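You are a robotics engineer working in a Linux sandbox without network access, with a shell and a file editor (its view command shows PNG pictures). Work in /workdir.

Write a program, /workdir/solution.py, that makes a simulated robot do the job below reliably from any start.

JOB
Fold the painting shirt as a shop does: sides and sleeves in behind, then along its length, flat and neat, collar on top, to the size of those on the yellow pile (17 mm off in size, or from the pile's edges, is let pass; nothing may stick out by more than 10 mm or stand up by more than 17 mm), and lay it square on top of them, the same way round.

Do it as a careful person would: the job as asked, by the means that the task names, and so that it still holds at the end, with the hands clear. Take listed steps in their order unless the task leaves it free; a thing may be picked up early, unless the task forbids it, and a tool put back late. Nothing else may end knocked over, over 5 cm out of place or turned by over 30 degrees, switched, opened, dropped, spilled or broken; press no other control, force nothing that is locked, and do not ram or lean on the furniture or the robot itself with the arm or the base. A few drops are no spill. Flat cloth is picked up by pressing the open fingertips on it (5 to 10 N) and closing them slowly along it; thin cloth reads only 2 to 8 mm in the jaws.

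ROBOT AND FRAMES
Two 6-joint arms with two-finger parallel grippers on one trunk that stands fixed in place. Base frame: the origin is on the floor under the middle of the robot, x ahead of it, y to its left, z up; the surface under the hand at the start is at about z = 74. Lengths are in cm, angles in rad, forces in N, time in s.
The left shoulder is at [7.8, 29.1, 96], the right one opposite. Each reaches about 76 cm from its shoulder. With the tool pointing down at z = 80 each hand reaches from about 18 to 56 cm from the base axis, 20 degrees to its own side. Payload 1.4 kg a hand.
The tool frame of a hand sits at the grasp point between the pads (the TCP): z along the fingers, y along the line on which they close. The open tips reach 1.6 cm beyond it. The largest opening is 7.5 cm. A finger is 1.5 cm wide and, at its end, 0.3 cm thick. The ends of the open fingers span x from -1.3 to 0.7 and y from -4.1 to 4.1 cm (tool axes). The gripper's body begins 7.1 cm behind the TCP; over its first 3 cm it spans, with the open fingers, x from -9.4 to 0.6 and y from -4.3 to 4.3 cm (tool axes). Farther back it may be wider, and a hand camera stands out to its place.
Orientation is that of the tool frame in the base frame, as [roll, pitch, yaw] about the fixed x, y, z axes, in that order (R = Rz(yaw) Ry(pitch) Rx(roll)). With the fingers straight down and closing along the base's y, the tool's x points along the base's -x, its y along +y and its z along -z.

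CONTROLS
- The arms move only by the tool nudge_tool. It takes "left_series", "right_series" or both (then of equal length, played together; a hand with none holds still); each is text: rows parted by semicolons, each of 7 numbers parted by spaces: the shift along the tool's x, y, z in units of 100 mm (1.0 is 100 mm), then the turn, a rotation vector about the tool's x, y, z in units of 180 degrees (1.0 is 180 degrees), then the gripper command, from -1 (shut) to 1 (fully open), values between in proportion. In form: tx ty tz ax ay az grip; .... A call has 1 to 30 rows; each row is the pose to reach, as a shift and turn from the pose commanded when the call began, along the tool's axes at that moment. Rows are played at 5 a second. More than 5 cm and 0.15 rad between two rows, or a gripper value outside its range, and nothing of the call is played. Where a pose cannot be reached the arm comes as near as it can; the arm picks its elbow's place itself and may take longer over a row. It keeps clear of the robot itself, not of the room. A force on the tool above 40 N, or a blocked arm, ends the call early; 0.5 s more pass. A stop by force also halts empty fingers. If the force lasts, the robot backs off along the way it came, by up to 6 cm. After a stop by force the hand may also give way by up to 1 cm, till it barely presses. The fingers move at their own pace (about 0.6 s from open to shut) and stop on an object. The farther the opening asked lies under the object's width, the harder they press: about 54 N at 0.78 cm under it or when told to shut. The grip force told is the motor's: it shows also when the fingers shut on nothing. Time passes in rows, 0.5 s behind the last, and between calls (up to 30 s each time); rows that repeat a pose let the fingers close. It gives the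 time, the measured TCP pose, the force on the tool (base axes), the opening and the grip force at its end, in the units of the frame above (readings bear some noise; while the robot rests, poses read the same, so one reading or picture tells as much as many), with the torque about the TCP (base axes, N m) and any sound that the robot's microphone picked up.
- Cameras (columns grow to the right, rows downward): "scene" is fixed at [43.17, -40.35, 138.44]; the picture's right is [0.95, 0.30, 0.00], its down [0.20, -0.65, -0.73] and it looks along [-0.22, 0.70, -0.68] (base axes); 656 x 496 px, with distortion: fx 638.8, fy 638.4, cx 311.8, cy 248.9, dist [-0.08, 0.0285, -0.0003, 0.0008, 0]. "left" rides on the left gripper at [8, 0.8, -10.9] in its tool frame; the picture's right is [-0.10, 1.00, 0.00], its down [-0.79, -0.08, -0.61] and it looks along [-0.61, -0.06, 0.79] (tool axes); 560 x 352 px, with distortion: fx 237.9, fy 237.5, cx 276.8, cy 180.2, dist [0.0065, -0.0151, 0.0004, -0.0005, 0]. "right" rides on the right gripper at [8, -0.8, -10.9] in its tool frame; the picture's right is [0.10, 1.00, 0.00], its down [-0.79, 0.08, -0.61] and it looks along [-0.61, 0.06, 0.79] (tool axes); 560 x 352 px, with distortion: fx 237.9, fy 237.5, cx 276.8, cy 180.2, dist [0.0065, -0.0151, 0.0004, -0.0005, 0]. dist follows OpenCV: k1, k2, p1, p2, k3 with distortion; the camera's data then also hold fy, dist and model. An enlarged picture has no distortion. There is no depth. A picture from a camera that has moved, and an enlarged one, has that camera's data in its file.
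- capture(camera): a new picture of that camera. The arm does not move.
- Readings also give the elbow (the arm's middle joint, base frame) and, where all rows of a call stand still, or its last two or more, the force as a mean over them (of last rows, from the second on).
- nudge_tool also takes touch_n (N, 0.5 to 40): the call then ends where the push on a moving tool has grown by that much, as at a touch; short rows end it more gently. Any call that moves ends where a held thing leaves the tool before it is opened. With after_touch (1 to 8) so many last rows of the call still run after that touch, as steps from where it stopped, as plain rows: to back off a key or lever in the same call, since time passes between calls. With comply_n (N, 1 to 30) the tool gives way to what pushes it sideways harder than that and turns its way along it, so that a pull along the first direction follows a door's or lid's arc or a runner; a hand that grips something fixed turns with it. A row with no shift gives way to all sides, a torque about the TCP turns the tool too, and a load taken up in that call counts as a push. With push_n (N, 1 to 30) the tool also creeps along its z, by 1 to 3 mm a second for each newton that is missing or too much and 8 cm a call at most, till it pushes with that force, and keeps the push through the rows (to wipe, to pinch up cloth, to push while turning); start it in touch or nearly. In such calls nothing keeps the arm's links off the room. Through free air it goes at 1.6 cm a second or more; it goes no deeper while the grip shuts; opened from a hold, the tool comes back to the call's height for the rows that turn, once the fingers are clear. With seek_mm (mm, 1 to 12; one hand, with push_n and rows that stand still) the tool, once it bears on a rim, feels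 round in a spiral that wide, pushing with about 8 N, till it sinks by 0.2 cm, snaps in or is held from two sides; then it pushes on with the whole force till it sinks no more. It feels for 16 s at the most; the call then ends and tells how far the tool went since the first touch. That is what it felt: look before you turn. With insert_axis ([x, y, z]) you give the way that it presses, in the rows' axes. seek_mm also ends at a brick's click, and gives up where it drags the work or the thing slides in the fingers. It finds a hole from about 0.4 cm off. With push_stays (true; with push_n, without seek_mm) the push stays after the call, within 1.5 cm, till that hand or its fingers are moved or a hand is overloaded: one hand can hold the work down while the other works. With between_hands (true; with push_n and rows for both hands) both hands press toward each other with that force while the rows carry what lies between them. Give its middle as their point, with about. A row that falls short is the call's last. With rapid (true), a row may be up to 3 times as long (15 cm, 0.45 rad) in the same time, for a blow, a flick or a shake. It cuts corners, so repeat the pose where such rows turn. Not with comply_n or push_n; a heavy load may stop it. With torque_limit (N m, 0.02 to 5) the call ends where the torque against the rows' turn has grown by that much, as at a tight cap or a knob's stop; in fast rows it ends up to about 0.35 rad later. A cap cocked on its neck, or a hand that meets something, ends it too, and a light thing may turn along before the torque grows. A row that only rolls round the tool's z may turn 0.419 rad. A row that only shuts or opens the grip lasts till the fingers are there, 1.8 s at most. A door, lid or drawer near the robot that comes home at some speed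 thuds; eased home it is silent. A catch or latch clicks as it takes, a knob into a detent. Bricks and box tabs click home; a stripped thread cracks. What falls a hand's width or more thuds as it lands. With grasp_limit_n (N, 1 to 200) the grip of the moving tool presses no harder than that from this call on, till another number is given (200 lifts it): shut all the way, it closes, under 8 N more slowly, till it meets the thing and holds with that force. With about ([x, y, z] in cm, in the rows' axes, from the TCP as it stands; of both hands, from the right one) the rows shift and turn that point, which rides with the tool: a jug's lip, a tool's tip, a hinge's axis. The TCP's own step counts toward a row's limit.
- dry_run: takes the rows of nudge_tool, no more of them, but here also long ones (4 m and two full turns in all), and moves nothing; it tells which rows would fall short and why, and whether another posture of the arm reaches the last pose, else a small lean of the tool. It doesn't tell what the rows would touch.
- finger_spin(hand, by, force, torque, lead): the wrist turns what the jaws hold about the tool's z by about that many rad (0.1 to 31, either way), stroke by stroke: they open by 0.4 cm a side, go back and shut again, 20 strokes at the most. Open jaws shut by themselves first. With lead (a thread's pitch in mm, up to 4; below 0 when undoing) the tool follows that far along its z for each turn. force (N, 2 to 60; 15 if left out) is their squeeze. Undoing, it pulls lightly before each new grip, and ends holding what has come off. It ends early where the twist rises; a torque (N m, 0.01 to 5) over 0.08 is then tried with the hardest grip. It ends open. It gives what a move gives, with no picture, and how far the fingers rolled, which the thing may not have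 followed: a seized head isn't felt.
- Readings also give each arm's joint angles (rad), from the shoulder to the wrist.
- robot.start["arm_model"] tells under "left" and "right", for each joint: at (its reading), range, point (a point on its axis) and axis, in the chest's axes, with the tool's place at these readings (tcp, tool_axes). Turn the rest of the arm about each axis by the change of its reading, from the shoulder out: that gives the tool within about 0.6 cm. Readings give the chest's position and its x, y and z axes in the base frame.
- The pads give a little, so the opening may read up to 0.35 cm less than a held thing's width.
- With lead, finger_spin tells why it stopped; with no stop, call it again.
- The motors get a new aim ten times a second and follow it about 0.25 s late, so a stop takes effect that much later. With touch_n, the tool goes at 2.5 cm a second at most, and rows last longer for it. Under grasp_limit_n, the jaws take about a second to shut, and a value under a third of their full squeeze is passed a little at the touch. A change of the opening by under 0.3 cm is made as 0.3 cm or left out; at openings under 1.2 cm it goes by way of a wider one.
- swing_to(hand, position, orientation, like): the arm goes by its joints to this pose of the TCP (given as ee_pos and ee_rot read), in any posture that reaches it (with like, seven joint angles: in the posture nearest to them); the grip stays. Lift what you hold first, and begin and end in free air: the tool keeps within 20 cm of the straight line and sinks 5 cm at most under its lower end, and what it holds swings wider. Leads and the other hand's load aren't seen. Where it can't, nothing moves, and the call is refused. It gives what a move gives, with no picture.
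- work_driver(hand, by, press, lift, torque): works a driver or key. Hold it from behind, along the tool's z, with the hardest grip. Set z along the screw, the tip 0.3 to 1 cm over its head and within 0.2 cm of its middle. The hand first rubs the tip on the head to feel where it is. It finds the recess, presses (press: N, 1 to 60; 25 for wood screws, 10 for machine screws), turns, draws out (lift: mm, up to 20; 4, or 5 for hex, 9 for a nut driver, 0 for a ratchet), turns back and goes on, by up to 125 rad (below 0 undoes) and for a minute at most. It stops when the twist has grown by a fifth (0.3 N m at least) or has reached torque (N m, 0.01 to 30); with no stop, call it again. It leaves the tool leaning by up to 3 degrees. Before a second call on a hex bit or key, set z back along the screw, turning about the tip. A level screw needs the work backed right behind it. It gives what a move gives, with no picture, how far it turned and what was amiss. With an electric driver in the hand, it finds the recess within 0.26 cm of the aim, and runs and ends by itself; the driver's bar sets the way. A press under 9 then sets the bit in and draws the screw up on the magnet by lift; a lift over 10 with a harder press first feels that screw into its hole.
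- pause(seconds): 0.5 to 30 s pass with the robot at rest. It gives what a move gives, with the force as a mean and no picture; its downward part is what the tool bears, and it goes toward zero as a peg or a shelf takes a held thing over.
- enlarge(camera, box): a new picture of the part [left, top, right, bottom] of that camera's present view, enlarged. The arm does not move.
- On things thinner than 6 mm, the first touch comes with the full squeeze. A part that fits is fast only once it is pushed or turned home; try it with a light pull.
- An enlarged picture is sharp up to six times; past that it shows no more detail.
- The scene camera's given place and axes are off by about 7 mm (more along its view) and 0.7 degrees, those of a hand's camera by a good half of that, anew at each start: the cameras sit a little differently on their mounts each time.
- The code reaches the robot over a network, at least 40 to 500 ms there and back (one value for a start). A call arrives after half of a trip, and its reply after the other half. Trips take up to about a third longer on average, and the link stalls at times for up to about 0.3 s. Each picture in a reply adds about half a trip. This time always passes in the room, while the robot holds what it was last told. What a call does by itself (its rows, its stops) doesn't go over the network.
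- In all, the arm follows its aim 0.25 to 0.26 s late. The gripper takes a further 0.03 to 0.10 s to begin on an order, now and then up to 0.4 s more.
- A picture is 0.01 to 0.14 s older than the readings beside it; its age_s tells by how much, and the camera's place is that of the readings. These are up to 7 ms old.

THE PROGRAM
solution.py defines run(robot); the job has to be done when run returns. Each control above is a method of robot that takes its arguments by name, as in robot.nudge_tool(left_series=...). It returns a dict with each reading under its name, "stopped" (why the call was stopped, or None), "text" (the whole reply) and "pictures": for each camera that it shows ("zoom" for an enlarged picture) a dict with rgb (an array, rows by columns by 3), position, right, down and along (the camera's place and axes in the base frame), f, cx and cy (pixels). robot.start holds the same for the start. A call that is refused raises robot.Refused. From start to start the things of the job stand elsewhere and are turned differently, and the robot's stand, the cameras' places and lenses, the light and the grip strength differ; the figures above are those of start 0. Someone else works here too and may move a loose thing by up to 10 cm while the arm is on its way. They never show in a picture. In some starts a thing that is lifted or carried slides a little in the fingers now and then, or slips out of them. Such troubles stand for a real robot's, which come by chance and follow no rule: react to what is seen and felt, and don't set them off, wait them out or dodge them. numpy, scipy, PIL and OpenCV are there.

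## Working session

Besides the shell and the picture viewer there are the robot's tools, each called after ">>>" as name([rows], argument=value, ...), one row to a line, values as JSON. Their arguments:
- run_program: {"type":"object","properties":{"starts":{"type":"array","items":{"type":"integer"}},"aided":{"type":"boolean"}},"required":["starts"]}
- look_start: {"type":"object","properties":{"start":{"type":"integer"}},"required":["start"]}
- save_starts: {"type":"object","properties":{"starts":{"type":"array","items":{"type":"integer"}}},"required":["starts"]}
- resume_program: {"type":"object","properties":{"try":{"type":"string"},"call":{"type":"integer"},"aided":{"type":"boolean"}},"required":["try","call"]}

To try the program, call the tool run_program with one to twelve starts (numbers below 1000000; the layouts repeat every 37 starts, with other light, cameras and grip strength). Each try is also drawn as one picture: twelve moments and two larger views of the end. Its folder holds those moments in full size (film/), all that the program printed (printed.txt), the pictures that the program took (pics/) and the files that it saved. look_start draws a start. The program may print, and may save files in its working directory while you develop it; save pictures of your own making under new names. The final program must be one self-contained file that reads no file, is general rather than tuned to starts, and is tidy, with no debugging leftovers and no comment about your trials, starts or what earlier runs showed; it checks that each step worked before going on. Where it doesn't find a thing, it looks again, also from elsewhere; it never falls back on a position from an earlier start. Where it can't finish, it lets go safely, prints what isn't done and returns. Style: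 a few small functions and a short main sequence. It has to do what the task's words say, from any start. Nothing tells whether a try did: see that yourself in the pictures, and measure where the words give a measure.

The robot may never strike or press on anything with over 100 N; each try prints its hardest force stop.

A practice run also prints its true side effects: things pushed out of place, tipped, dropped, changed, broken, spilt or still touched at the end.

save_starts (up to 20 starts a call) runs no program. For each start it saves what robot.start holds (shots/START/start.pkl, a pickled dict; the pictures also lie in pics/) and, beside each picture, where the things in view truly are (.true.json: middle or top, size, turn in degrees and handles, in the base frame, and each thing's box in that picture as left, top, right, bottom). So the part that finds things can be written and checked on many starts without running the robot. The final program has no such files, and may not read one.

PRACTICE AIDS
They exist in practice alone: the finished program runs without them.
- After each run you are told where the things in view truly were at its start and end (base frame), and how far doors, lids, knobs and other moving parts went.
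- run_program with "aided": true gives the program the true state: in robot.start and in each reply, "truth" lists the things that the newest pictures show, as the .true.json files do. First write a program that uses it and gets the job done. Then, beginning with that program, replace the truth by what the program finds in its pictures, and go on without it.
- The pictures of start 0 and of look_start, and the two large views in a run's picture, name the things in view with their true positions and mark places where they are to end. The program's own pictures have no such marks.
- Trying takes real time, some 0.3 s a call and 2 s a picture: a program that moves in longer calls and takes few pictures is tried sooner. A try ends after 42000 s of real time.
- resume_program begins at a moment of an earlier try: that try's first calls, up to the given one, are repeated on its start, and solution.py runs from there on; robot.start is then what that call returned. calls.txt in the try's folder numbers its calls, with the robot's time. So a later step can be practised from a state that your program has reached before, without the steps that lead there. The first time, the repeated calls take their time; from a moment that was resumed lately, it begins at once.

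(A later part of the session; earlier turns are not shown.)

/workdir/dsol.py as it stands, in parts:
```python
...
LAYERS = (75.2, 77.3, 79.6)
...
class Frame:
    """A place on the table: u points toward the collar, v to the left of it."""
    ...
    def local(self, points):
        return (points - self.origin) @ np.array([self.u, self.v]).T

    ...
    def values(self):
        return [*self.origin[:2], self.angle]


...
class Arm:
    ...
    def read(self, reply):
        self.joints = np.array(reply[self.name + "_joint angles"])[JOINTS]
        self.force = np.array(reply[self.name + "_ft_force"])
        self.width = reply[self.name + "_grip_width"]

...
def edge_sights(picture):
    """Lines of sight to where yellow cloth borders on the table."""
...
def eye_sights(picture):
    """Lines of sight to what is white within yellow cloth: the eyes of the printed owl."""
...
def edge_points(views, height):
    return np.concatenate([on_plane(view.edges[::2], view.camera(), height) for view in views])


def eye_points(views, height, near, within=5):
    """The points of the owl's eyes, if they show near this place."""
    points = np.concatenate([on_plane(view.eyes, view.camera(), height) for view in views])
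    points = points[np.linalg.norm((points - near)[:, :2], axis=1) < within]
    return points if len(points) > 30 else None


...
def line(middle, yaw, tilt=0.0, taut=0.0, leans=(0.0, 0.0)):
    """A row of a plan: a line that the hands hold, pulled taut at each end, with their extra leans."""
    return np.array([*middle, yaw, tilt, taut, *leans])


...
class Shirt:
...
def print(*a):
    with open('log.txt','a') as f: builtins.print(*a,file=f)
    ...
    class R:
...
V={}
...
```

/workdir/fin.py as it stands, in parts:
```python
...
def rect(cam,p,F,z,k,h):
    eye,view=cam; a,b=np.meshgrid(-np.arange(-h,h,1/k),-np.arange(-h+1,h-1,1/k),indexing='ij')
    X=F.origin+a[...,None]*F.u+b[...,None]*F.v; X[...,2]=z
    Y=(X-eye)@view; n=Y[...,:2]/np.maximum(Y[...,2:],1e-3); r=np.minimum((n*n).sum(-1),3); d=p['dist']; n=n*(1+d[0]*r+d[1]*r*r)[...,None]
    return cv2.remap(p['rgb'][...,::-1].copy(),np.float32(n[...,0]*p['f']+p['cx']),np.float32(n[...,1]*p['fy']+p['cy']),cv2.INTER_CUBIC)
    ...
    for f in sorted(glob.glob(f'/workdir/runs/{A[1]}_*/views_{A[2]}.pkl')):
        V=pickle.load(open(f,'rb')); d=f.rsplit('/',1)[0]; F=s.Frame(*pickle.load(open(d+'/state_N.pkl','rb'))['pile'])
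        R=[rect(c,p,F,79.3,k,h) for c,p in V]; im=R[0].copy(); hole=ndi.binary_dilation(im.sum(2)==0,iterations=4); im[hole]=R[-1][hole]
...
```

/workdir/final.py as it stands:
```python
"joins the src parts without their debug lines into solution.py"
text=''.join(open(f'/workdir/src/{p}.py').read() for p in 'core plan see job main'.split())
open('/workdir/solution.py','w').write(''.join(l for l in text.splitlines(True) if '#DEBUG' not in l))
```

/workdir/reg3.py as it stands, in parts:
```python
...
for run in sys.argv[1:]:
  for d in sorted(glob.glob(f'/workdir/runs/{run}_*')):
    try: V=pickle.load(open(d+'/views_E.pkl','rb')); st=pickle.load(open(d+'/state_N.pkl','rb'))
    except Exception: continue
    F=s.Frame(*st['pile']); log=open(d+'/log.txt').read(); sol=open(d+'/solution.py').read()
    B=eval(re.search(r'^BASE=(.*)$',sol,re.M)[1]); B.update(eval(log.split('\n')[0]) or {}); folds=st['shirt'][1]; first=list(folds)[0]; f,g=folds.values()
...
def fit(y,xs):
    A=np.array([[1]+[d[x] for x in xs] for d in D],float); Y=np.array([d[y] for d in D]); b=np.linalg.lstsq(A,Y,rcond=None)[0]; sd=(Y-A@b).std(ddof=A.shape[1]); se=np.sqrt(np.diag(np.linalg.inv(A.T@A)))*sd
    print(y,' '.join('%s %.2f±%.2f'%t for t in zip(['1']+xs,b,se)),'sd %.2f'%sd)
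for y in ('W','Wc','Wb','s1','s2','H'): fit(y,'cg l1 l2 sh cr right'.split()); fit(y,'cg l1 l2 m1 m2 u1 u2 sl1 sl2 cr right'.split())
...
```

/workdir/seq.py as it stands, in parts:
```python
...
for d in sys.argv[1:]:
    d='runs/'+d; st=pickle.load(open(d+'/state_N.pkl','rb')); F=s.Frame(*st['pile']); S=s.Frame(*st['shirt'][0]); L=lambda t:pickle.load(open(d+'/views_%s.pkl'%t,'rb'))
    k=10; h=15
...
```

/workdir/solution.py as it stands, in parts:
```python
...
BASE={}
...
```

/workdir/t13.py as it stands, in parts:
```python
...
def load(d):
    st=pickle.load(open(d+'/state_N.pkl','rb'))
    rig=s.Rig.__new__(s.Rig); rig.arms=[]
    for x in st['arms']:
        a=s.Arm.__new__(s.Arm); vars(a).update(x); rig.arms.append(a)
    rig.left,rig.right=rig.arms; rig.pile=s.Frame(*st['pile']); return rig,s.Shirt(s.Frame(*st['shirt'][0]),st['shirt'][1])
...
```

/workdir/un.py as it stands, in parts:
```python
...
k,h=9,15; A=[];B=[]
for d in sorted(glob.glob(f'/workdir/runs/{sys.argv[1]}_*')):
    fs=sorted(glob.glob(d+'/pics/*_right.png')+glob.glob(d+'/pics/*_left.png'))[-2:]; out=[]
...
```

```bash
cd /workdir; cat > rel.py <<'P'
"rel.py RUN tags: rectified right-hand views of each lay, with widths"
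import sys,glob,pickle,cv2,numpy as np,dsol as s
from fin import rect
class W:
    def __init__(v,c,p): v.c=c; v.edges=s.edge_sights(p); v.eyes=s.eye_sights(p)
    def camera(v): return v.c
k,h=5.6,15; cols=[]
for d in sorted(glob.glob(f'/workdir/runs/{sys.argv[1]}_*')):
    F=s.Frame(*pickle.load(open(d+'/state_N.pkl','rb'))['pile']); o=d[-4:]; col=[]
    for t in sys.argv[2:]:
        try: V=pickle.load(open(d+'/views_%s.pkl'%t,'rb'))
        except FileNotFoundError: col.append(col[0]*0); continue
        if t[0]=='L': V=V[:1]
        p=F.local(s.edge_points([W(*x) for x in V],s.LAYERS[2])); p=p[(abs(p)<s.PILE_HALF+4).all(1)]
        q=p[p[:,0]>0]; lo,hi=np.percentile(q[:,1],(.5,99.5)); o+=' | %s %4.1f %4.1f =%.1f'%(t,hi,-lo,hi-lo)
        im=rect(*V[0],F,79.3,k,h); cv2.rectangle(im,(int((h-1-9.45)*k),int((h-11.45)*k)),(int((h-1+9.45)*k),int((h+11.45)*k)),(0,0,255))
        cv2.putText(im,'%s %s %.1f'%(d[-4:],t,hi-lo),(2,11),0,.4,(255,255,255),1); col.append(im)
    print(o); cols.append(np.vstack(col))
cv2.imwrite('/workdir/pics/R.png',np.hstack(cols))
P
OMP_NUM_THREADS=1 python rel.py 053 L0 L1 L2 L3 L4 L5 E; grep -h -E "^hang|no plan" runs/053_start11{58,63}/log.txt
```

```text
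1134 | L0  7.8  9.2 =17.0 | L1  7.8  9.9 =17.7 | L2  7.8  9.2 =17.0 | L3  7.7  9.7 =17.4 | L4  7.7  9.3 =17.0 | L5  7.6  9.4 =17.0 | E 10.2  9.2 =19.4
1145 | L0  9.0  9.7 =18.7 | L1  8.4  9.7 =18.1 | L2  7.6  9.1 =16.7 | L3  7.5  9.1 =16.6 | L4  8.1  9.5 =17.6 | L5  8.0  9.6 =17.6 | E  8.8  9.3 =18.1
1153 | L0  9.1 10.1 =19.2 | L1  9.3 10.2 =19.5 | L2  8.9 10.1 =19.0 | L3  8.4 10.7 =19.1 | L4  9.1 10.2 =19.3 | L5  9.3 10.3 =19.6 | E 10.0 10.0 =19.9
1156 | L0  9.7  8.5 =18.2 | L1  9.5  9.1 =18.7 | L2  9.2  9.6 =18.7 | L3  8.7 10.1 =18.8 | L4  8.9  9.9 =18.8 | L5  9.2  9.4 =18.6 | E  9.7  9.5 =19.2
1158 | L0 -8.6 10.6 =2.0 | L1  8.6 10.8 =19.4 | L2  9.1 10.4 =19.5 | L3  8.8 10.1 =18.9 | L4 -8.7 10.7 =1.9 | L5  8.7 10.6 =19.4 | E  9.5 10.9 =20.4
1160 | L0  8.6  8.6 =17.3 | L1  8.3  9.5 =17.8 | L2  7.9  9.6 =17.5 | L3  7.8  9.2 =16.9 | L4  8.3  9.5 =17.8 | L5  8.2  9.1 =17.3 | E  9.4  9.7 =19.1
1161 | L0  9.2  9.4 =18.6 | L1  9.4  9.5 =18.8 | L2  9.5  9.4 =18.9 | L3  9.1  9.3 =18.4 | L4  9.2  9.9 =19.0 | L5  9.5  9.5 =19.0 | E  9.9  9.6 =19.5
1162 | L0 -8.3 10.4 =2.1 | L1  9.3 10.6 =19.8 | L2  9.1 10.9 =20.0 | L3  8.5 11.0 =19.5 | L4  8.8 10.8 =19.5 | L5  9.1 10.7 =19.8 | E  9.0 10.8 =19.8
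1163 | L0  9.1  9.3 =18.3 | L1  9.4  9.6 =19.0 | L2  9.0  9.3 =18.2 | L3  9.4  8.7 =18.0 | L4  9.2  9.8 =19.0 | L5  9.3  9.2 =18.5 | E  9.8  9.4 =19.1
1166 | L0  5.7  8.8 =14.5 | L1  5.7  9.0 =14.7 | L2  8.4  9.4 =17.8 | L3  5.6  9.4 =15.1 | L4  8.7  9.5 =18.3 | L5  6.0  9.0 =15.0 | E 10.8  9.2 =20.0
1167 | L0  8.9 10.2 =19.1 | L1  9.5 10.7 =20.3 | L2  9.8 11.0 =20.8 | L3  9.2 11.3 =20.5 | L4  9.5 11.2 =20.7 | L5  9.3 11.0 =20.3 | E  9.9 10.7 =20.5
1169 | L0  5.6  9.2 =14.7 | L1 10.3  9.7 =20.0 | L2 10.8  9.6 =20.4 | L3  5.8  9.9 =15.7 | L4 10.5 10.2 =20.7 | L5 11.0 10.6 =21.6 | E  9.8 10.5 =20.3
hang 0 [([9.7, 4.2], -1.1, 0.65), ([9.9, -4.2], 0.55, 0.68)]
hang 1 [([10.8, 4.2], -1.1, 0.65), ([10.5, -4.2], 0.57, 0.68)]
hang 2 [([10.8, 4.2], -1.2, 0.65), ([10.4, -4.0], 0.62, 0.68)]
hang 3 [([10.6, 4.3], -1.32, 0.65), ([10.4, -4.0], 0.63, 0.65)]
hang 4 [([10.8, 4.2], -1.1, 0.65), ([10.6, -4.3], 0.55, 0.65)]
hang 5 [([10.8, 3.6], -1.11, 0.65), ([10.5, -3.8], 0.54, 0.65)]
hang 0 [([9.9, 3.9], -1.08, 0.66), ([9.9, -3.8], 0.55, 0.63)]
hang 1 [([10.0, 4.2], -1.08, 0.66), ([9.8, -3.7], 0.54, 0.63)]
hang 2 [([10.0, 4.2], -1.2, 0.66), ([9.7, -3.7], 0.66, 0.63)]
hang 3 [([10.0, 4.1], -1.32, 0.66), ([9.7, -3.7], 0.78, 0.63)]
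hang 4 [([9.9, 4.1], -1.09, 0.66), ([9.7, -3.8], 0.54, 0.63)]
hang 5 [([10.0, 3.3], -1.1, 0.66), ([9.8, -2.9], 0.56, 0.63)]
```

View /workdir/pics/R.png

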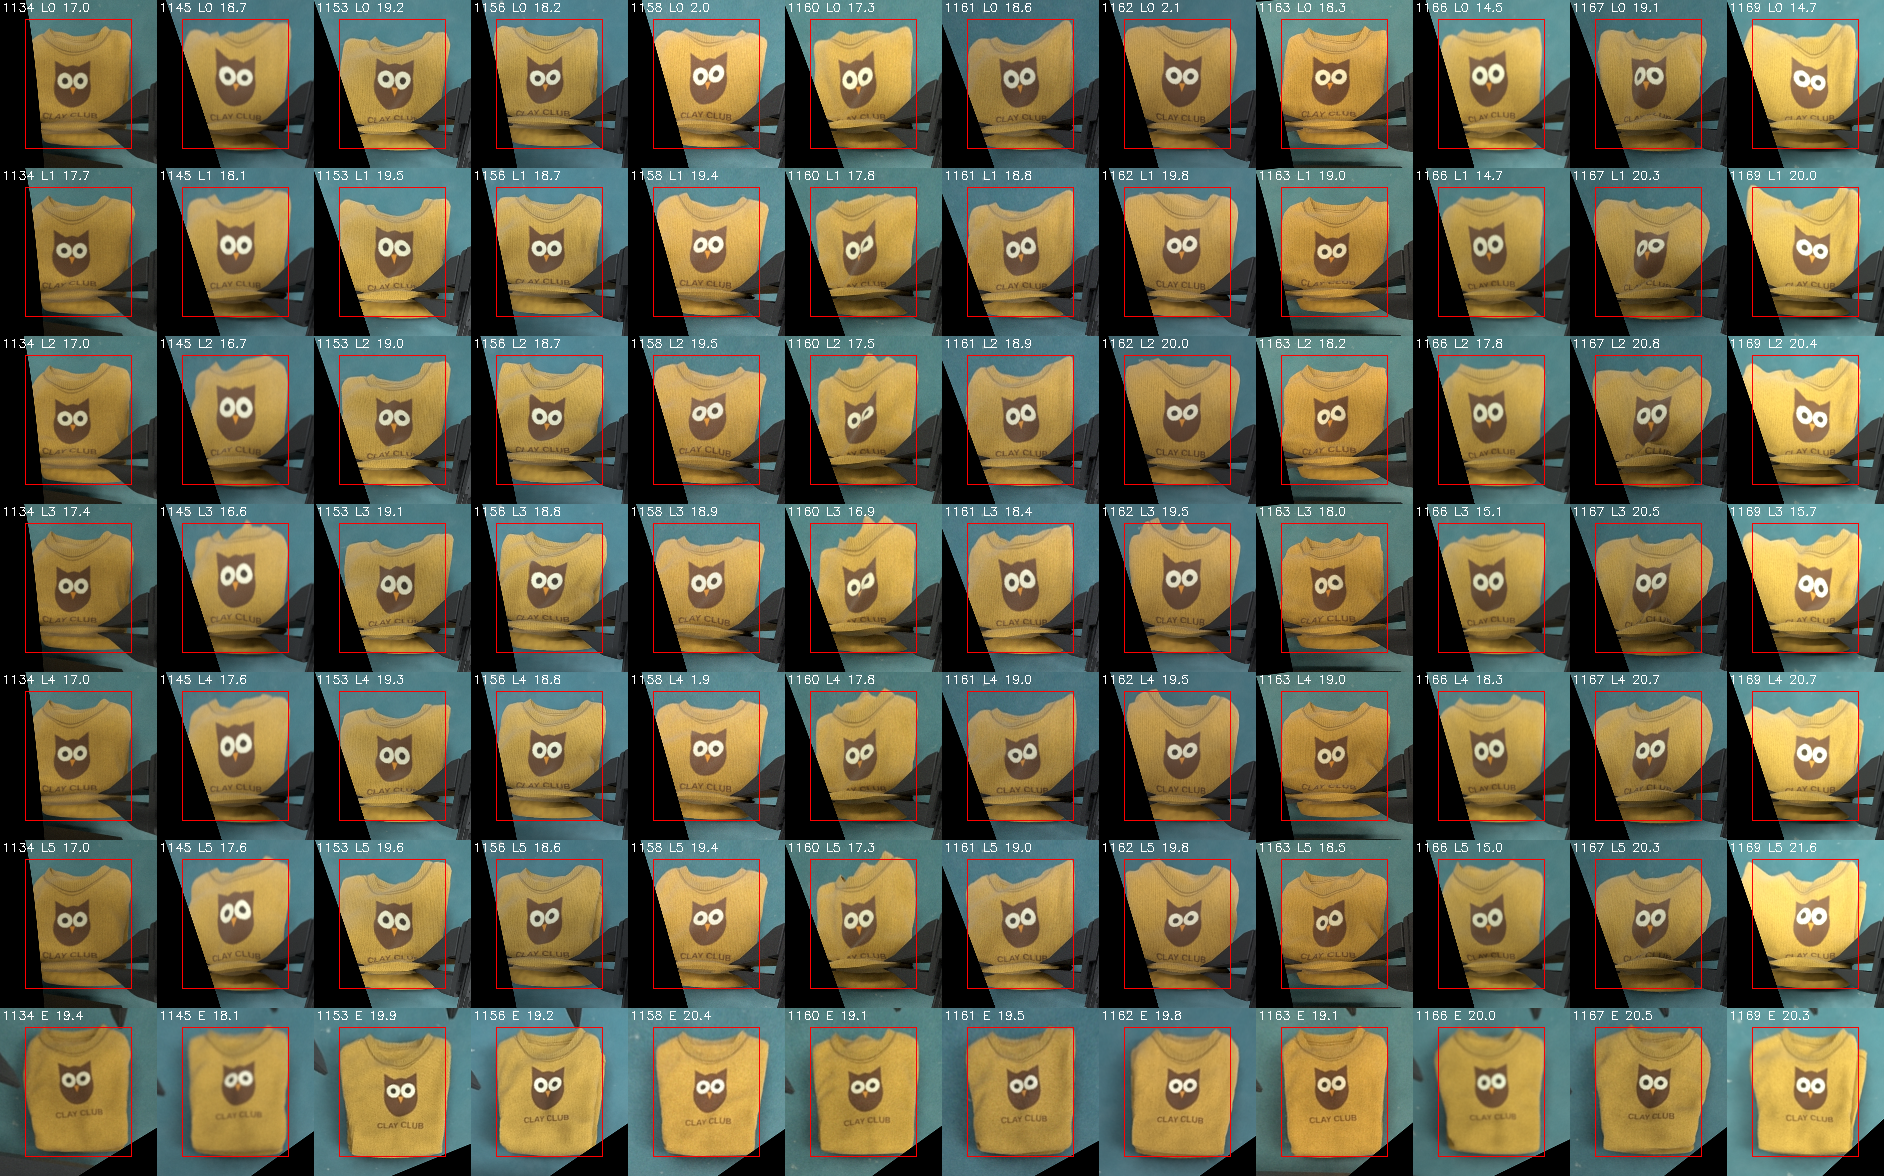

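```bash
cd /workdir; python final.py; cmp solution.py old/final_050.py && echo clean; cat runs/053_start1158/log.txt | grep -v "^hang" | cut -c1-230; cat cor.py; grep -n DEBUG src/plan.py src/see.py | cut -c1-260
```

```text
clean
None
left [-0.1, 1.0, -0.5, -0.9, -1.3, -2.4, 0.2, -0.4, 0.5, 0.9, -0.0, 0.0, 0.3, 0.3, -0.1, -0.9, -0.0, 0.4, 0.0, -0.1, -0.0, -1.4, -1.9, -1.8]
right [0.0, 0.4, 0.4, -0.8, 0.9, -1.3, -0.2, 0.4, -0.4, -0.8, -0.7, -0.0, -0.6, -0.0, 0.9, -1.5, -0.2, -0.3, 0.3, -2.2, 3.3, -0.9, -2.2, -1.7]
miss [0.3, 0.3, 0.1, 0.4, 0.2, 0.3, 0.7, 0.3, 0.2, 0.4, 0.5, 0.2, 0.3, 0.2, 0.5, 0.2, 0.5, 0.5, 0.6, 0.4] 0.64
pile P (49.7 -33.3 11) miss 0.22 err (0.1 -0.6 -1) lower (1.3 0.9 -3)
pile P (49.9 -33.3 12) miss 0.12 err (0.2 -0.6 0) lower (1.3 0.9 -3)
plan 1 1.4 1.9 21 1.8 gap 2.2
changed 0
press left 8.00 -0.1 15.7 right 8.00 0.0 10.5
shut 57.9 left 0.30 [-0.1  0.2 -0. ] right 0.30 [ 0.3 -0.4 -0.2]
held [(0.3, [-0.2, -0.1, -0.1]), (0.3, [0.8, -1.0, -0.8])]
folds [22.1 14.6] 9.3 [1] [7.6 8.2] eyes [32.6 -0.1] [-1.1 -0.3  0.2  4.9]
A corners [[-0.9, 1.5], [-0.9, -15.7], [33.7, -24.3], [30.6, -0.6], [41.7, 0.6]] top 76.5
plan 2 1.1 1.9 9 1.1 gap 4.4
changed 0
press left 8.00 -0.1 12.4 right 8.00 0.2 3.8
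press left 8.00 -0.1 12.7 right 12.20 -0.0 8.3
shut 90.3 left 0.25 [ 0.5  0.  -0. ] right 0.30 [-0.2 -0.3  0. ]
held [(0.25, [-0.2, -0.3, 0.1]), (0.3, [-0.1, -0.4, -0.4])]
folds [23.  10.8] 9.3 [1, -1] [8.  7.1 8.  7.7] eyes [32.7  0. ] [-1.6 -0.1  0.1  4.5]
B corners [[-1.0, 1.9], [-0.1, 0.2], [33.4, 4.4], [30.5, -3.3], [41.6, 0.8]] top 76.7
pile N (49.9 -33.3 12) miss 0.12 err (0.2 -0.7 -0) lower (1.3 0.9 -3)
push to (48.3 -23.4 6)
plan 1 0.4 0.4 0 0.0 gap False
changed 0
pz 1.5 -2
pz 0.8 -1
pz 0.7 -3
pz 1.0 -2
pz 1.5 1
pz 14.0 -2
pile N (47.5 -24.5 9) miss 0.15 err (0.1 -0.6 1) lower (1.3 0.8 0)
N ends at 141.1
plan 1 0.0 0.2 12 0.2 gap 7.6
plan 1 0.6 0.6 0 0.0 gap 6.1
changed 0
press left 10.00 0.4 12.7 right 10.00 0.8 11.4
shut 156.0 left 0.68 [ 0.4 -0.6  0.5] right 0.70 [-0.2  0.4  0.5]
held [(0.65, [-0.2, -0.4, 0.5]), (0.68, [-0.2, 0.4, 0.5])]
L0 corners [[7.2, 2.0], [5.7, -1.2], [3.9, 5.8], [1.1, -3.9], [8.8, -0.2]] top 83.4
plan 1 0.0 0.2 12 0.2 gap 7.6
L1 corners [[8.2, 1.8], [6.9, -0.6], [4.6, 5.2], [1.4, -3.7], [9.2, -0.3]] top 83.4
plan 1 0.1 0.2 12 0.2 gap 7.6
L2 corners [[8.0, 1.2], [6.4, -0.2], [4.5, 5.4], [1.3, -3.2], [8.8, -0.0]] top 83.3
plan 1 0.3 0.3 0 0.2 gap 7.6
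L3 corners [[7.7, 0.4], [6.8, -0.0], [4.3, 4.8], [2.6, -3.0], [8.5, -0.2]] top 83.4
plan 1 0.0 0.2 12 0.2 gap 7.6
L4 corners [[8.2, 1.1], [7.2, 0.2], [4.7, 4.8], [2.7, -3.3], [9.0, -0.2]] top 83.4
plan 1 0.1 0.2 12 0.2 gap 7.6
L5 corners [[8.3, 1.0], [7.4, -0.4], [4.7, 5.0], [3.5, -3.1], [9.0, -0.4]] top 83.0
C corners [[8.3, 1.0], [7.4, -0.4], [4.8, 5.0], [3.5, -3.1], [9.0, -0.4]] top 81.7
plan 1 0.0 0.1 14 0.0 gap False
The pile with the shirt on it measures 21.9 by 20.4 cm.
E corners [[8.5, 1.0], [7.5, -0.4], [5.0, 5.1], [3.5, -3.1], [9.5, -0.1]] top 80.9
push to (49.9 -33.3 12)
plan 1 0.0 0.0 0 0.0 gap False
changed 0
pz 0.8 -3
pz 1.0 -3
pz 0.7 -2
pz 0.9 -3
pz 6.2 -2
pz 13.9 -2
pile D (48.9 -33.2 8) miss 0.33 err (0.1 -1.0 -0) lower (1.4 0.8 0)
real 2537.2567479610443
"cor.py RUN TAG: true corners of the packet in the true top slab's frame"
import sys,glob,pickle,numpy as np, dsol as s
from itertools import chain
allv=[]
for f in sorted(glob.glob(f'/workdir/runs/{sys.argv[1]}_*/views_{sys.argv[2]}.pkl')):
    T=pickle.load(open(f,'rb'))[0][1]['truth']; t=[t for t in T if t['name']=='painting shirt'][0]
    p=max([t for t in T if t['name'].startswith('folded')],key=lambda t:t['centre'][2]); F=s.Frame(*p['centre'][:2],np.radians(p['yaw']+90))
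    c=F.local(np.array(t['corners'])); c=c[np.argsort(np.arctan2(c[:,1],c[:,0]))][[3,0,2,1]]; o=F.local(np.array(t['own_corners']+[t['neck']]))
    v=np.r_[c.ravel(),o.ravel(),t['top_z']-78.2]; allv.append(v)
    fm=lambda v:'fold %5.1f %4.1f %5.1f %5.1f | top %4.1f %4.1f %4.1f %5.1f | hem %3.0f %3.0f %3.0f %3.0f | sl %2.0f %2.0f %2.0f %2.0f | n %4.1f %4.1f | H %.1f'%tuple(v)
    print('%3s'%f.split('/')[-2].split('start')[1],fm(v),open(f.rsplit('/',1)[0]+'/log.txt').readline().strip().replace("'",'').replace(' ','')[:50])
print('avg',fm(np.mean(allv,0))); print(' sd',fm(np.std(allv,0)))
src/plan.py:128:    print('plan', len(paths), misses[0].round(1), misses.max().round(1), misses.argmax(), misses[-1].round(1), 'gap', len(path[0]) > 1 and np.min([arm_gaps(*[balls(a, q) for a, q in p.items()]).min() for p in path]).round(1))  #DEBUG
src/plan.py:156:        print('travel via', arm.name, arm.aim.round(2), joints.round(2))  #DEBUG
src/plan.py:161:        print('refused', arm.name, joints.round(2))  #DEBUG
src/plan.py:193:        print('press', *['%s %.2f %.1f %.1f' % (a.name, push[a], a.pose()[0][2] - TABLE, a.force[2] - free[a]) for a in touch])  #DEBUG
src/plan.py:229:        print('shut', rig.t, *['%s %.2f %s' % (a.name, a.width, (a.pose()[0] - poses[a][0]).round(1)) for a in postures])  #DEBUG
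src/see.py:17:    keep(rig, views, target)  #DEBUG
src/see.py:69:        print(arm.name, ((arm.errors - USUAL_ERRORS) / ERROR_SPREAD).round(1).tolist())  #DEBUG
src/see.py:70:    print("miss", np.round([np.median(abs(f(x[i]))) for i, f in terms], 1).tolist(), np.std(x[51:] / play).round(2))  #DEBUG
src/see.py:135:            report_pile(rig, pile, miss)  #DEBUG
src/see.py:177:    print('folds', x[:2].round(1), np.degrees(x[2]).round(1), list(guess.folds), x[3:].round(1), 'eyes', Frame(*x[:3]).local(eyes.mean(0)).round(1), np.percentile(edge_miss(x), [2, 25, 75, 98]).round(1))  #DEBUG
```

```bash
cd /workdir; cat > tab.py <<'P'
"tab.py RUNS: features of each aided try -> tab.pkl"
import sys,glob,pickle,re,os,numpy as np,dsol as s
class W:
    def __init__(v,c,p): v.c=c; v.edges=s.edge_sights(p); v.eyes=s.eye_sights(p)
    def camera(v): return v.c
D=pickle.load(open('tab.pkl','rb')) if os.path.exists('tab.pkl') else {}
for run in sys.argv[1:]:
  for d in sorted(glob.glob(f'/workdir/runs/{run}_*')):
    n=d.split('/')[-1].replace('start','')
    if n in D: continue
    try:
        V=pickle.load(open(d+'/views_E.pkl','rb')); st=pickle.load(open(d+'/state_N.pkl','rb')); F=s.Frame(*st['pile']); log=open(d+'/log.txt').read()
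        g=lambda t:np.array(eval(re.findall(r'^%s corners (.*) top'%t,log,re.M)[-1]))
        A,B,E=g('A'),g('B'),g('E')
    except Exception as e: continue
    VV=[W(*x) for x in V]
    p=F.local(s.edge_points(VV,s.LAYERS[2])); p=p[(abs(p)<s.PILE_HALF+3).all(1)]
    eye=s.eye_points(VV,80.2,F.origin,5); 
    if eye is None: continue
    ex=lambda q:np.percentile(q,(.5,99.5))
    sh=re.findall(r'^shut \S+ left (\S+) \[(.*?)\] right (\S+) \[(.*?)\]',log,re.M)[-1]
    D[n]=dict(folds=st['shirt'][1],A=A,B=B,E=E,b=ex(p[:,1]),a=ex(p[:,0]),eye=F.local(eye).mean(0),grip=(float(sh[0]),float(sh[2])),H=float(re.findall(r'^E corners .* top (\S+)',log,re.M)[-1])-78.2,pile=st['pile'],var=log.split('\n')[0])
pickle.dump(D,open('tab.pkl','wb')); print(len(D))
P
OMP_NUM_THREADS=1 python tab.py 028 029 030 031 032 033 035 036 040 041 044 045 046 047 049; python - <<'P'
import pickle,numpy as np,matplotlib; matplotlib.use('Agg'); import matplotlib.pyplot as pl
D=pickle.load(open('/workdir/tab.pkl','rb')); R=[]
for n,d in D.items():
    f=list(d['folds'])[0]; i1,i2=(3,2) if f==1 else (2,3); B,E=d['B'],d['E']; h1,h2=(0,1) if f==1 else (1,0)
    R.append(dict(run=int(n[:3]),f=f,W=np.diff(d['b'])[0],H=d['H'],c1s=d['folds'][f][1],c2s=d['folds'][-f][1],c1h=d['folds'][f][0],c2h=d['folds'][-f][0],
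      B1a=B[i1,0],B1b=-f*B[i1,1],B2a=B[i2,0],B2b=f*B[i2,1],E1a=E[i1,0]-d['eye'][0],E1b=-f*(E[i1,1]-d['eye'][1]),E2a=E[i2,0]-d['eye'][0],E2b=f*(E[i2,1]-d['eye'][1]),hem=E[0,1]-E[1,1],g1=d['grip'][h1],g2=d['grip'][h2]))
K=list(R[0]); X={k:np.array([r[k] for r in R]) for k in K}; m=X['run']>=40
fig,ax=pl.subplots(3,6,figsize=(18,9))
for a,k in zip(ax.ravel(),[k for k in K if k!='W']):
    a.scatter(X[k],X['W'],c=X['run'],s=14); a.set_title('%s r=%.2f / %.2f'%(k,np.corrcoef(X[k],X['W'])[0,1],np.corrcoef(X[k][m],X['W'][m])[0,1]))
pl.tight_layout(); pl.savefig('/workdir/pics/S.png',dpi=80)
P
```

```text
178Traceback (most recent call last):
  File "<stdin>", line 1, in <module>
ModuleNotFoundError: No module named 'matplotlib'
```

View /workdir/pics/S.png

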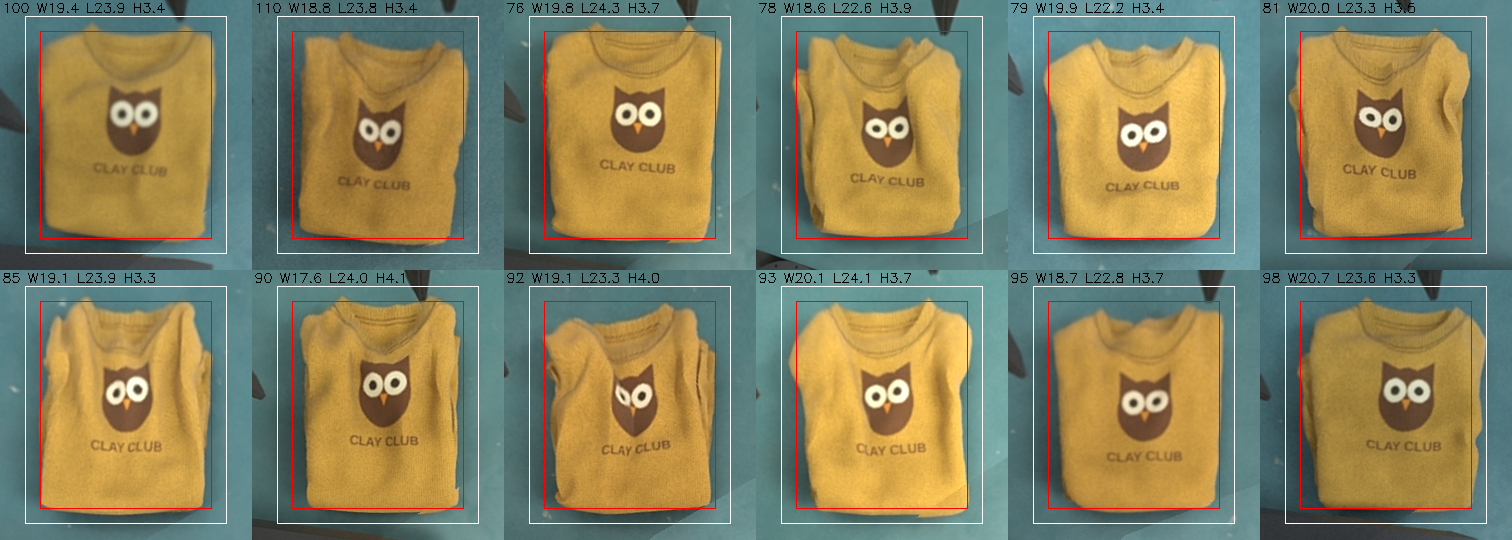

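```bash
cd /workdir; cat > sc.py <<'P'
import pickle,sys,numpy as np,cv2
D=pickle.load(open('/workdir/tab.pkl','rb')); R=[]
for n,d in D.items():
    f=list(d['folds'])[0]; i1,i2=(3,2) if f==1 else (2,3); B,E=d['B'],d['E']; h1,h2=(0,1) if f==1 else (1,0)
    R.append(dict(run=int(n[:3]),f=f,W=np.diff(d['b'])[0],H=d['H'],c1s=d['folds'][f][1],c2s=d['folds'][-f][1],c1h=d['folds'][f][0],c2h=d['folds'][-f][0],
      B1a=B[i1,0],B1b=-f*B[i1,1],B2a=B[i2,0],B2b=f*B[i2,1],E1a=E[i1,0]-d['eye'][0],E1b=-f*(E[i1,1]-d['eye'][1]),E2a=E[i2,0]-d['eye'][0],E2b=f*(E[i2,1]-d['eye'][1]),hem=E[0,1]-E[1,1],g1=d['grip'][h1],g2=d['grip'][h2]))
K=list(R[0]); X={k:np.array([r[k] for r in R]) for k in K}; N=list(D)
if __name__=='__main__':
  m=X['run']>=int(sys.argv[1]); T=[]
  for k in [k for k in K if k!='W']:
    im=np.full((240,250,3),255,np.uint8); lo,hi=X[k].min(),X[k].max()
    for w in (18,19.7): cv2.line(im,(0,int(220-(w-17)*45)),(250,int(220-(w-17)*45)),(200,200,200))
    for x,w,c in zip(X[k],X['W'],m): cv2.circle(im,(int(12+226*(x-lo)/(hi-lo)),int(220-(w-17)*45)),2,(0,0,220) if c else (200,120,0),-1)
    cv2.putText(im,'%s r=%.2f/%.2f'%(k,np.corrcoef(X[k],X['W'])[0,1],np.corrcoef(X[k][m],X['W'][m])[0,1]),(4,14),0,.5,0); cv2.putText(im,'%.2f .. %.2f'%(lo,hi),(60,235),0,.45,0); im[:,0]=0; im[0]=0; T.append(im)
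  cv2.imwrite('/workdir/pics/SC.png',np.vstack([np.hstack(T[i:i+6]) for i in (0,6,12)]))
P
python sc.py 40
```

```text
(no output)
```

View /workdir/pics/SC.png

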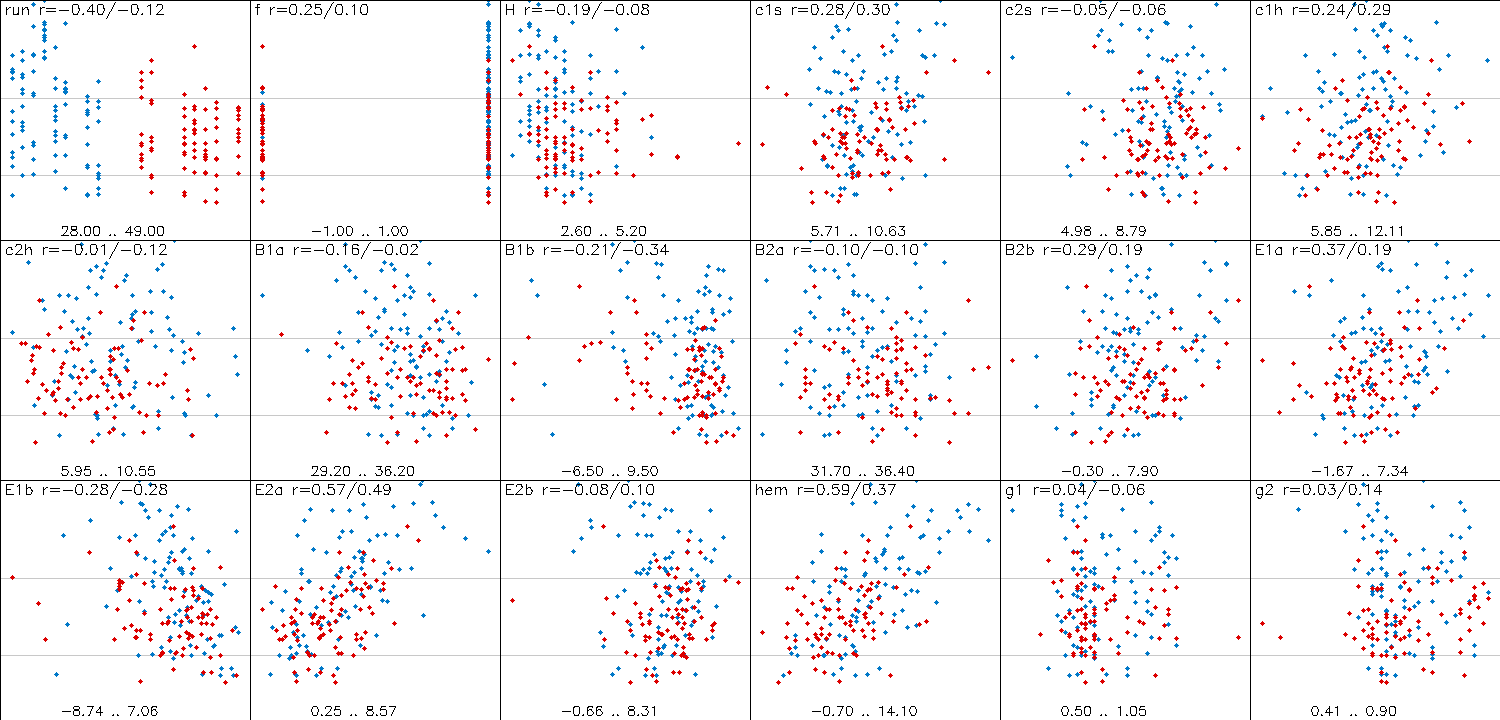

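```bash
cd /workdir; python - <<'P'
import pickle,json
T=pickle.load(open('runs/053_start1158/views_E.pkl','rb'))[0][1]['truth']
for t in T: print(json.dumps(t))
from sc import *
import re
half=[]
for n in N:
    log=open('runs/%s/log.txt'%n.replace('_','_start')).read(); m=re.findall(r'^half (\S+)',log,re.M); d=D[n]
    sh=sum(f[1] for f in d['folds'].values())
    h=float(m[-1])+(eval(d['var']) or {}).get('cg',0)*(n[:3]=='041') if m else np.clip(3.85-.3*(sh-15.6),3.4,4.1)-.25*np.clip((35.5-d['pile'][0])/6,0,1) if n>'044' else np.nan
    half.append(h)
X['half']=np.array(half); X['c1']=(X['c1s']+X['c1h'])/2; X['c2']=(X['c2s']+X['c2h'])/2; X['t1']=X['c1s']-X['c1h']; X['t2']=X['c2s']-X['c2h']
for lo,F in ((40,'c1 c2 t1 t2 half f'),(44,'c1 c2 t1 t2 f'),(28,'c1 c2 t1 t2 f g1 g2'),(28,'c1 c2 t1 t2 B1a B1b B2a B2b')):
    m=(X['run']>=lo)&np.isfinite(X['half'] if 'half' in F else X['W']); F=F.split()
    A=np.c_[np.array([X[k][m] for k in F]).T,X['run'][m][:,None]==np.unique(X['run'][m])]
    for y in ('W','hem'):
        c,*_=np.linalg.lstsq(A,X[y][m],rcond=None); r=X[y][m]-A@c; se=np.sqrt(np.diag(np.linalg.pinv(A.T@A))*r.var())
        print(lo,y,m.sum(),' '.join('%s %.2f±%.2f'%z for z in zip(F,c,se)),'res %.2f sd %.2f'%(r.std(),X[y][m].std()))
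m=X['run']>=40
for k in 'c1 c2 t1 t2 half W hem'.split(): print(k,np.nanmean(X[k][m]).round(2),np.nanstd(X[k][m]).round(2),end='; ')
print()
for r in np.unique(X['run']): m=X['run']==r; print(r,*['%s %.2f±%.2f'%(k,np.mean(X[k][m]),np.std(X[k][m])) for k in 'c1 c2 half W hem H'.split()])
P
```

```text
{"name": "painting shirt", "centre": [46.3, -24.4, 79.2], "corners": [[35.5, -18.3, 79.7], [37.3, -33.0, 79.1], [57.2, -33.2, 78.9], [54.1, -13.5, 78.8]], "top_z": 80.9, "own_corners": [[55.8, -22.2, 78.6], [55.0, -23.8, 79.0], [51.7, -18.7, 79.6], [51.4, -27.0, 79.0]], "lies_open": 0.27, "neck": [56.9, -23.2, 78.3]}
{"name": "folded painting shirt", "centre": [47.3, -23.9, 77.1], "size": [18.9, 22.9, 2.1], "yaw": -82.0, "tilt": 0, "foot_top_z": [76.1, 78.2]}
{"name": "folded painting shirt", "centre": [48.5, -22.9, 75.0], "size": [18.9, 22.9, 2.1], "yaw": -82.0, "tilt": 0, "foot_top_z": [73.8, 76.2]}
40 W 72 c1 0.71±0.29 c2 0.26±0.39 t1 0.03±0.14 t2 -0.06±0.16 half 1.18±1.10 f 0.01±0.11 res 0.59 sd 0.68
40 hem 72 c1 0.38±0.88 c2 -0.42±1.16 t1 -1.13±0.41 t2 -1.23±0.48 half 0.89±3.31 f -0.61±0.33 res 1.78 sd 2.31
44 W 60 c1 0.41±0.21 c2 -0.06±0.36 t1 -0.04±0.08 t2 -0.14±0.10 f 0.03±0.12 res 0.59 sd 0.66
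44 hem 60 c1 0.21±0.66 c2 -0.63±1.12 t1 -1.12±0.26 t2 -1.19±0.32 f -0.56±0.36 res 1.83 sd 2.29
28 W 178 c1 0.54±0.11 c2 0.42±0.20 t1 0.07±0.06 t2 0.10±0.07 f -0.02±0.10 g1 0.56±0.65 g2 0.94±0.66 res 0.70 sd 1.01
28 hem 178 c1 0.53±0.31 c2 0.25±0.54 t1 -0.99±0.17 t2 -0.90±0.19 f -0.65±0.27 g1 1.45±1.77 g2 -0.74±1.80 res 1.92 sd 2.87
28 W 178 c1 0.33±0.15 c2 0.46±0.20 t1 0.04±0.08 t2 0.12±0.07 B1a 0.02±0.07 B1b -0.05±0.03 B2a -0.07±0.08 B2b 0.08±0.05 res 0.69 sd 1.01
28 hem 178 c1 -0.44±0.41 c2 -0.30±0.55 t1 -1.08±0.21 t2 -0.96±0.20 B1a -0.16±0.20 B1b -0.13±0.08 B2a 0.10±0.21 B2b 0.32±0.13 res 1.89 sd 2.87
c1 8.35 0.62; c2 7.55 0.39; t1 -0.88 1.41; t2 -0.17 1.24; half 3.82 0.18; W 18.83 0.72; hem 4.58 2.28; 
28 c1 8.57±0.80 c2 7.76±0.53 half nan±nan W 19.32±0.98 hem 7.55±1.82 H 3.29±0.31
29 c1 8.68±0.59 c2 7.80±0.40 half nan±nan W 19.56±0.79 hem 8.80±2.77 H 3.10±0.33
30 c1 8.35±0.53 c2 7.77±0.36 half nan±nan W 19.89±1.17 hem 5.98±2.00 H 3.02±0.27
31 c1 8.83±0.54 c2 7.50±0.34 half nan±nan W 21.12±0.35 hem 10.69±1.83 H 3.03±0.28
32 c1 7.96±0.69 c2 8.10±0.54 half nan±nan W 19.28±0.73 hem 5.14±1.68 H 3.20±0.37
33 c1 8.16±0.63 c2 7.69±0.32 half nan±nan W 19.52±0.90 hem 6.44±2.11 H 3.15±0.39
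35 c1 8.26±0.54 c2 7.86±0.39 half nan±nan W 18.79±0.77 hem 4.49±2.44 H 3.15±0.18
36 c1 8.29±0.81 c2 7.81±0.50 half nan±nan W 18.53±0.85 hem 4.15±2.04 H 3.15±0.23
40 c1 8.30±0.64 c2 7.66±0.46 half 3.88±0.22 W 19.04±0.72 hem 4.15±2.39 H 3.27±0.37
41 c1 8.56±0.91 c2 7.64±0.43 half nan±nan W 18.99±0.90 hem 5.17±1.97 H 3.11±0.21
44 c1 8.06±0.55 c2 7.76±0.37 half 3.84±0.19 W 18.68±0.66 hem 3.60±3.25 H 3.15±0.25
45 c1 8.55±0.62 c2 7.42±0.38 half 3.71±0.17 W 19.07±0.67 hem 4.64±2.26 H 3.68±0.55
46 c1 8.24±0.32 c2 7.45±0.26 half 3.83±0.14 W 18.56±0.63 hem 4.77±1.25 H 3.34±0.42
47 c1 8.43±0.63 c2 7.46±0.40 half 3.83±0.13 W 18.52±0.69 hem 4.33±2.42 H 3.22±0.35
49 c1 8.29±0.32 c2 7.47±0.27 half 3.80±0.14 W 18.98±0.43 hem 5.40±1.22 H 3.50±0.53
```

```bash
cd /workdir; python - <<'P'
import glob,re
seen=set(re.findall(r'^def (\w+)',open('solution.py').read(),re.M))
for r in range(1,54):
    d=sorted(glob.glob('runs/%03d_*'%r))
    if not d: continue
    try: t=open(d[0]+'/solution.py').read()
    except: continue
    new=[f for f in re.findall(r'^def (\w+)',t,re.M) if f not in seen]; seen|=set(new)
    b=re.findall(r'^(?:BASE|V|[A-D]_)\s*=\s*(dict.*|\{.+\})$',t,re.M)
    print(r,len(d),' '.join(new),'|',' '.join(b).replace('dict','').replace('_CREASE','')[:230])
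P
```

```text
4 1 ori | 
5 4  | {'left': [([36.99, 23.46, 113.31], [2.7153, 0.0096, 0.9087], [0.242, -0.104, 0.0, 1.37, 1.486, 1.393, -1.954]), ([36.81, 12.23, 112.14], [2.853, -0.2327, 0.7491], [0.736, 0.098, 0.0, 1.244, 1.486, 1.768, -1.721]), ([35.29, 16.46, 
6 6 rough_shirt fit_errors true_frame | 
7 1  | 
8 12 clearance gap_between posture layout print snap top_view overview gaps seg first under over | 
9 1 resume_rig | 
10 4  | 
11 2  | 
12 1 box_gap show | 
13 1  | 
14 12 save survey true_pile side_fold length_fold | 
15 3 gap_ | 
16 12 folded_outline fit_outline measure_folds side_rows | 
17 12 as_gripped drag | 
18 12  | 
19 8 views | 
20 8  | 
21 12 eye_point spy slabs fmt keep report_pile report_shirt | (c1=(8.5,8.5),c2=(8.5,9.3),drag=2.5,a=20,inset=4.5,end=-9.3,lift=28,far=12,down=25,taut=.8,w=5,h=.5,lean=.35)
22 12 sides check | (c1=(9,8.7),c2=(8,8),drag=2.5,a=20.5,half=4,end=-9.3,lift=28,far=11,down=26,taut=.8,w=5,h=1.3,lean=.25,pat=0)
23 12 crease | (c1=(9.2,9),c2=(8.2,8),drag=2.5,a=21.2,half=4,end=-9.6,lift=28,far=11,down=26,taut=.8,w=5,h=1.0,lean=.25,pa=0,pb=0,pc=6,F=9)
24 12 scene_masks drape_path stroke | (c1=(10,9.4),c2=(8.9,8.3),drag=2.5,a=21.5,half=4.2,end=-8.8,lift=27.5,far=11,down=25.5,taut=.7,w=7.3,pc=5,F=10,left=.5,open=3,sh=5.3,sf=0)
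25 12  | (c1=(9.4,9.1),c2=(8.4,8.1),drag=2.5,a=21.0,half=4.0,end=-8.8,lift=27.5,far=11,down=25.5,taut=.7,w=7.3,pc=5,F=10,left=.5,open=3,st=0,slope=0,high=18,back=0)
26 12 drape_grips square | (c1=(9.4,9.1),c2=(8.4,8.1),drag=2.5,a=21.3,half=4.0,end=-8.8,lift=27.5,far=10,down=25,taut=.7,w=7.3,pc=5,F=10,left=0,open=3,st=1,slope=0,high=18,back=0,tilt=.55)
27 12 owl_offset extra | (drag=(2.5,2.5),high=18,low=(4,3.3),sw=4,span=18.5,guard=(1.5,1.5))
28 12  | (drag=(2.5,2.5),high=18,low=(4,3.3),sw=4,span=16.5,FIRST=(8.9,8.6),SECOND=(7.9,7.7))
29 12  | (drag=(3.5,2),high=18,low=(4,3.3),sw=4,span=16.5,FIRST=(8.9,8.6),SECOND=(7.9,7.7))
30 12  | (drag=(4,2.4),high=18,low=(4,3.3),sw=4,span=16.5,cg=4,FIRST=(8.2,8.3),SECOND=(7.2,8.3))
31 12  | (drag=(3.7,2.4),high=18,low=(4,3.3),sw=4,span=16.5,cg=5,FIRST=(8.4,7.8),SECOND=(7.6,7.4))
32 12  | (drag=(3.7,2.4),high=18,low=(4,3.3),sw=4,span=16.5,cg=3.8,FIRST=(8.3,8.4),SECOND=(7.5,8.2))
33 12  | (drag=(3.7,2.4),high=18,low=(4,3.3),sw=4,span=16.5,cg=3.85,FIRST=(8.3,8.4),SECOND=(7.5,8.1))
34 12  | 
35 12  | (cg=3.85,hang=(.7,0),end=(.7,0)) (hang=(.7,.14),end=(.7,-.08)); B_=(hang=(-.3,.03),end=(.7,-.08)); C_=(hang=(.2,.22),end=(1,-.1))
36 12  | (cg=3.85,asym=0) (asym=0); B_=(asym=.08)
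37 1  | 
38 1  | 
39 1  | 
40 12  | 
41 12 square_up | (cg=.2,sz=4.7,sq=9.2,sl=.3) (sq=9.0,sl=.3); B_=(sq=8.2,sl=.3); C_=(sq=8.6,sl=.05)
42 12  | 
43 1  | 
44 12  | (more=0) (seq=[0,.18]); B_=(seq=[0,0,.25])
45 12  | 
46 12  | 
47 12  | 
48 12  | 
49 12 pat2 | 
50 12  | 
51 12  | 
52 12  | 
53 12  | 
```

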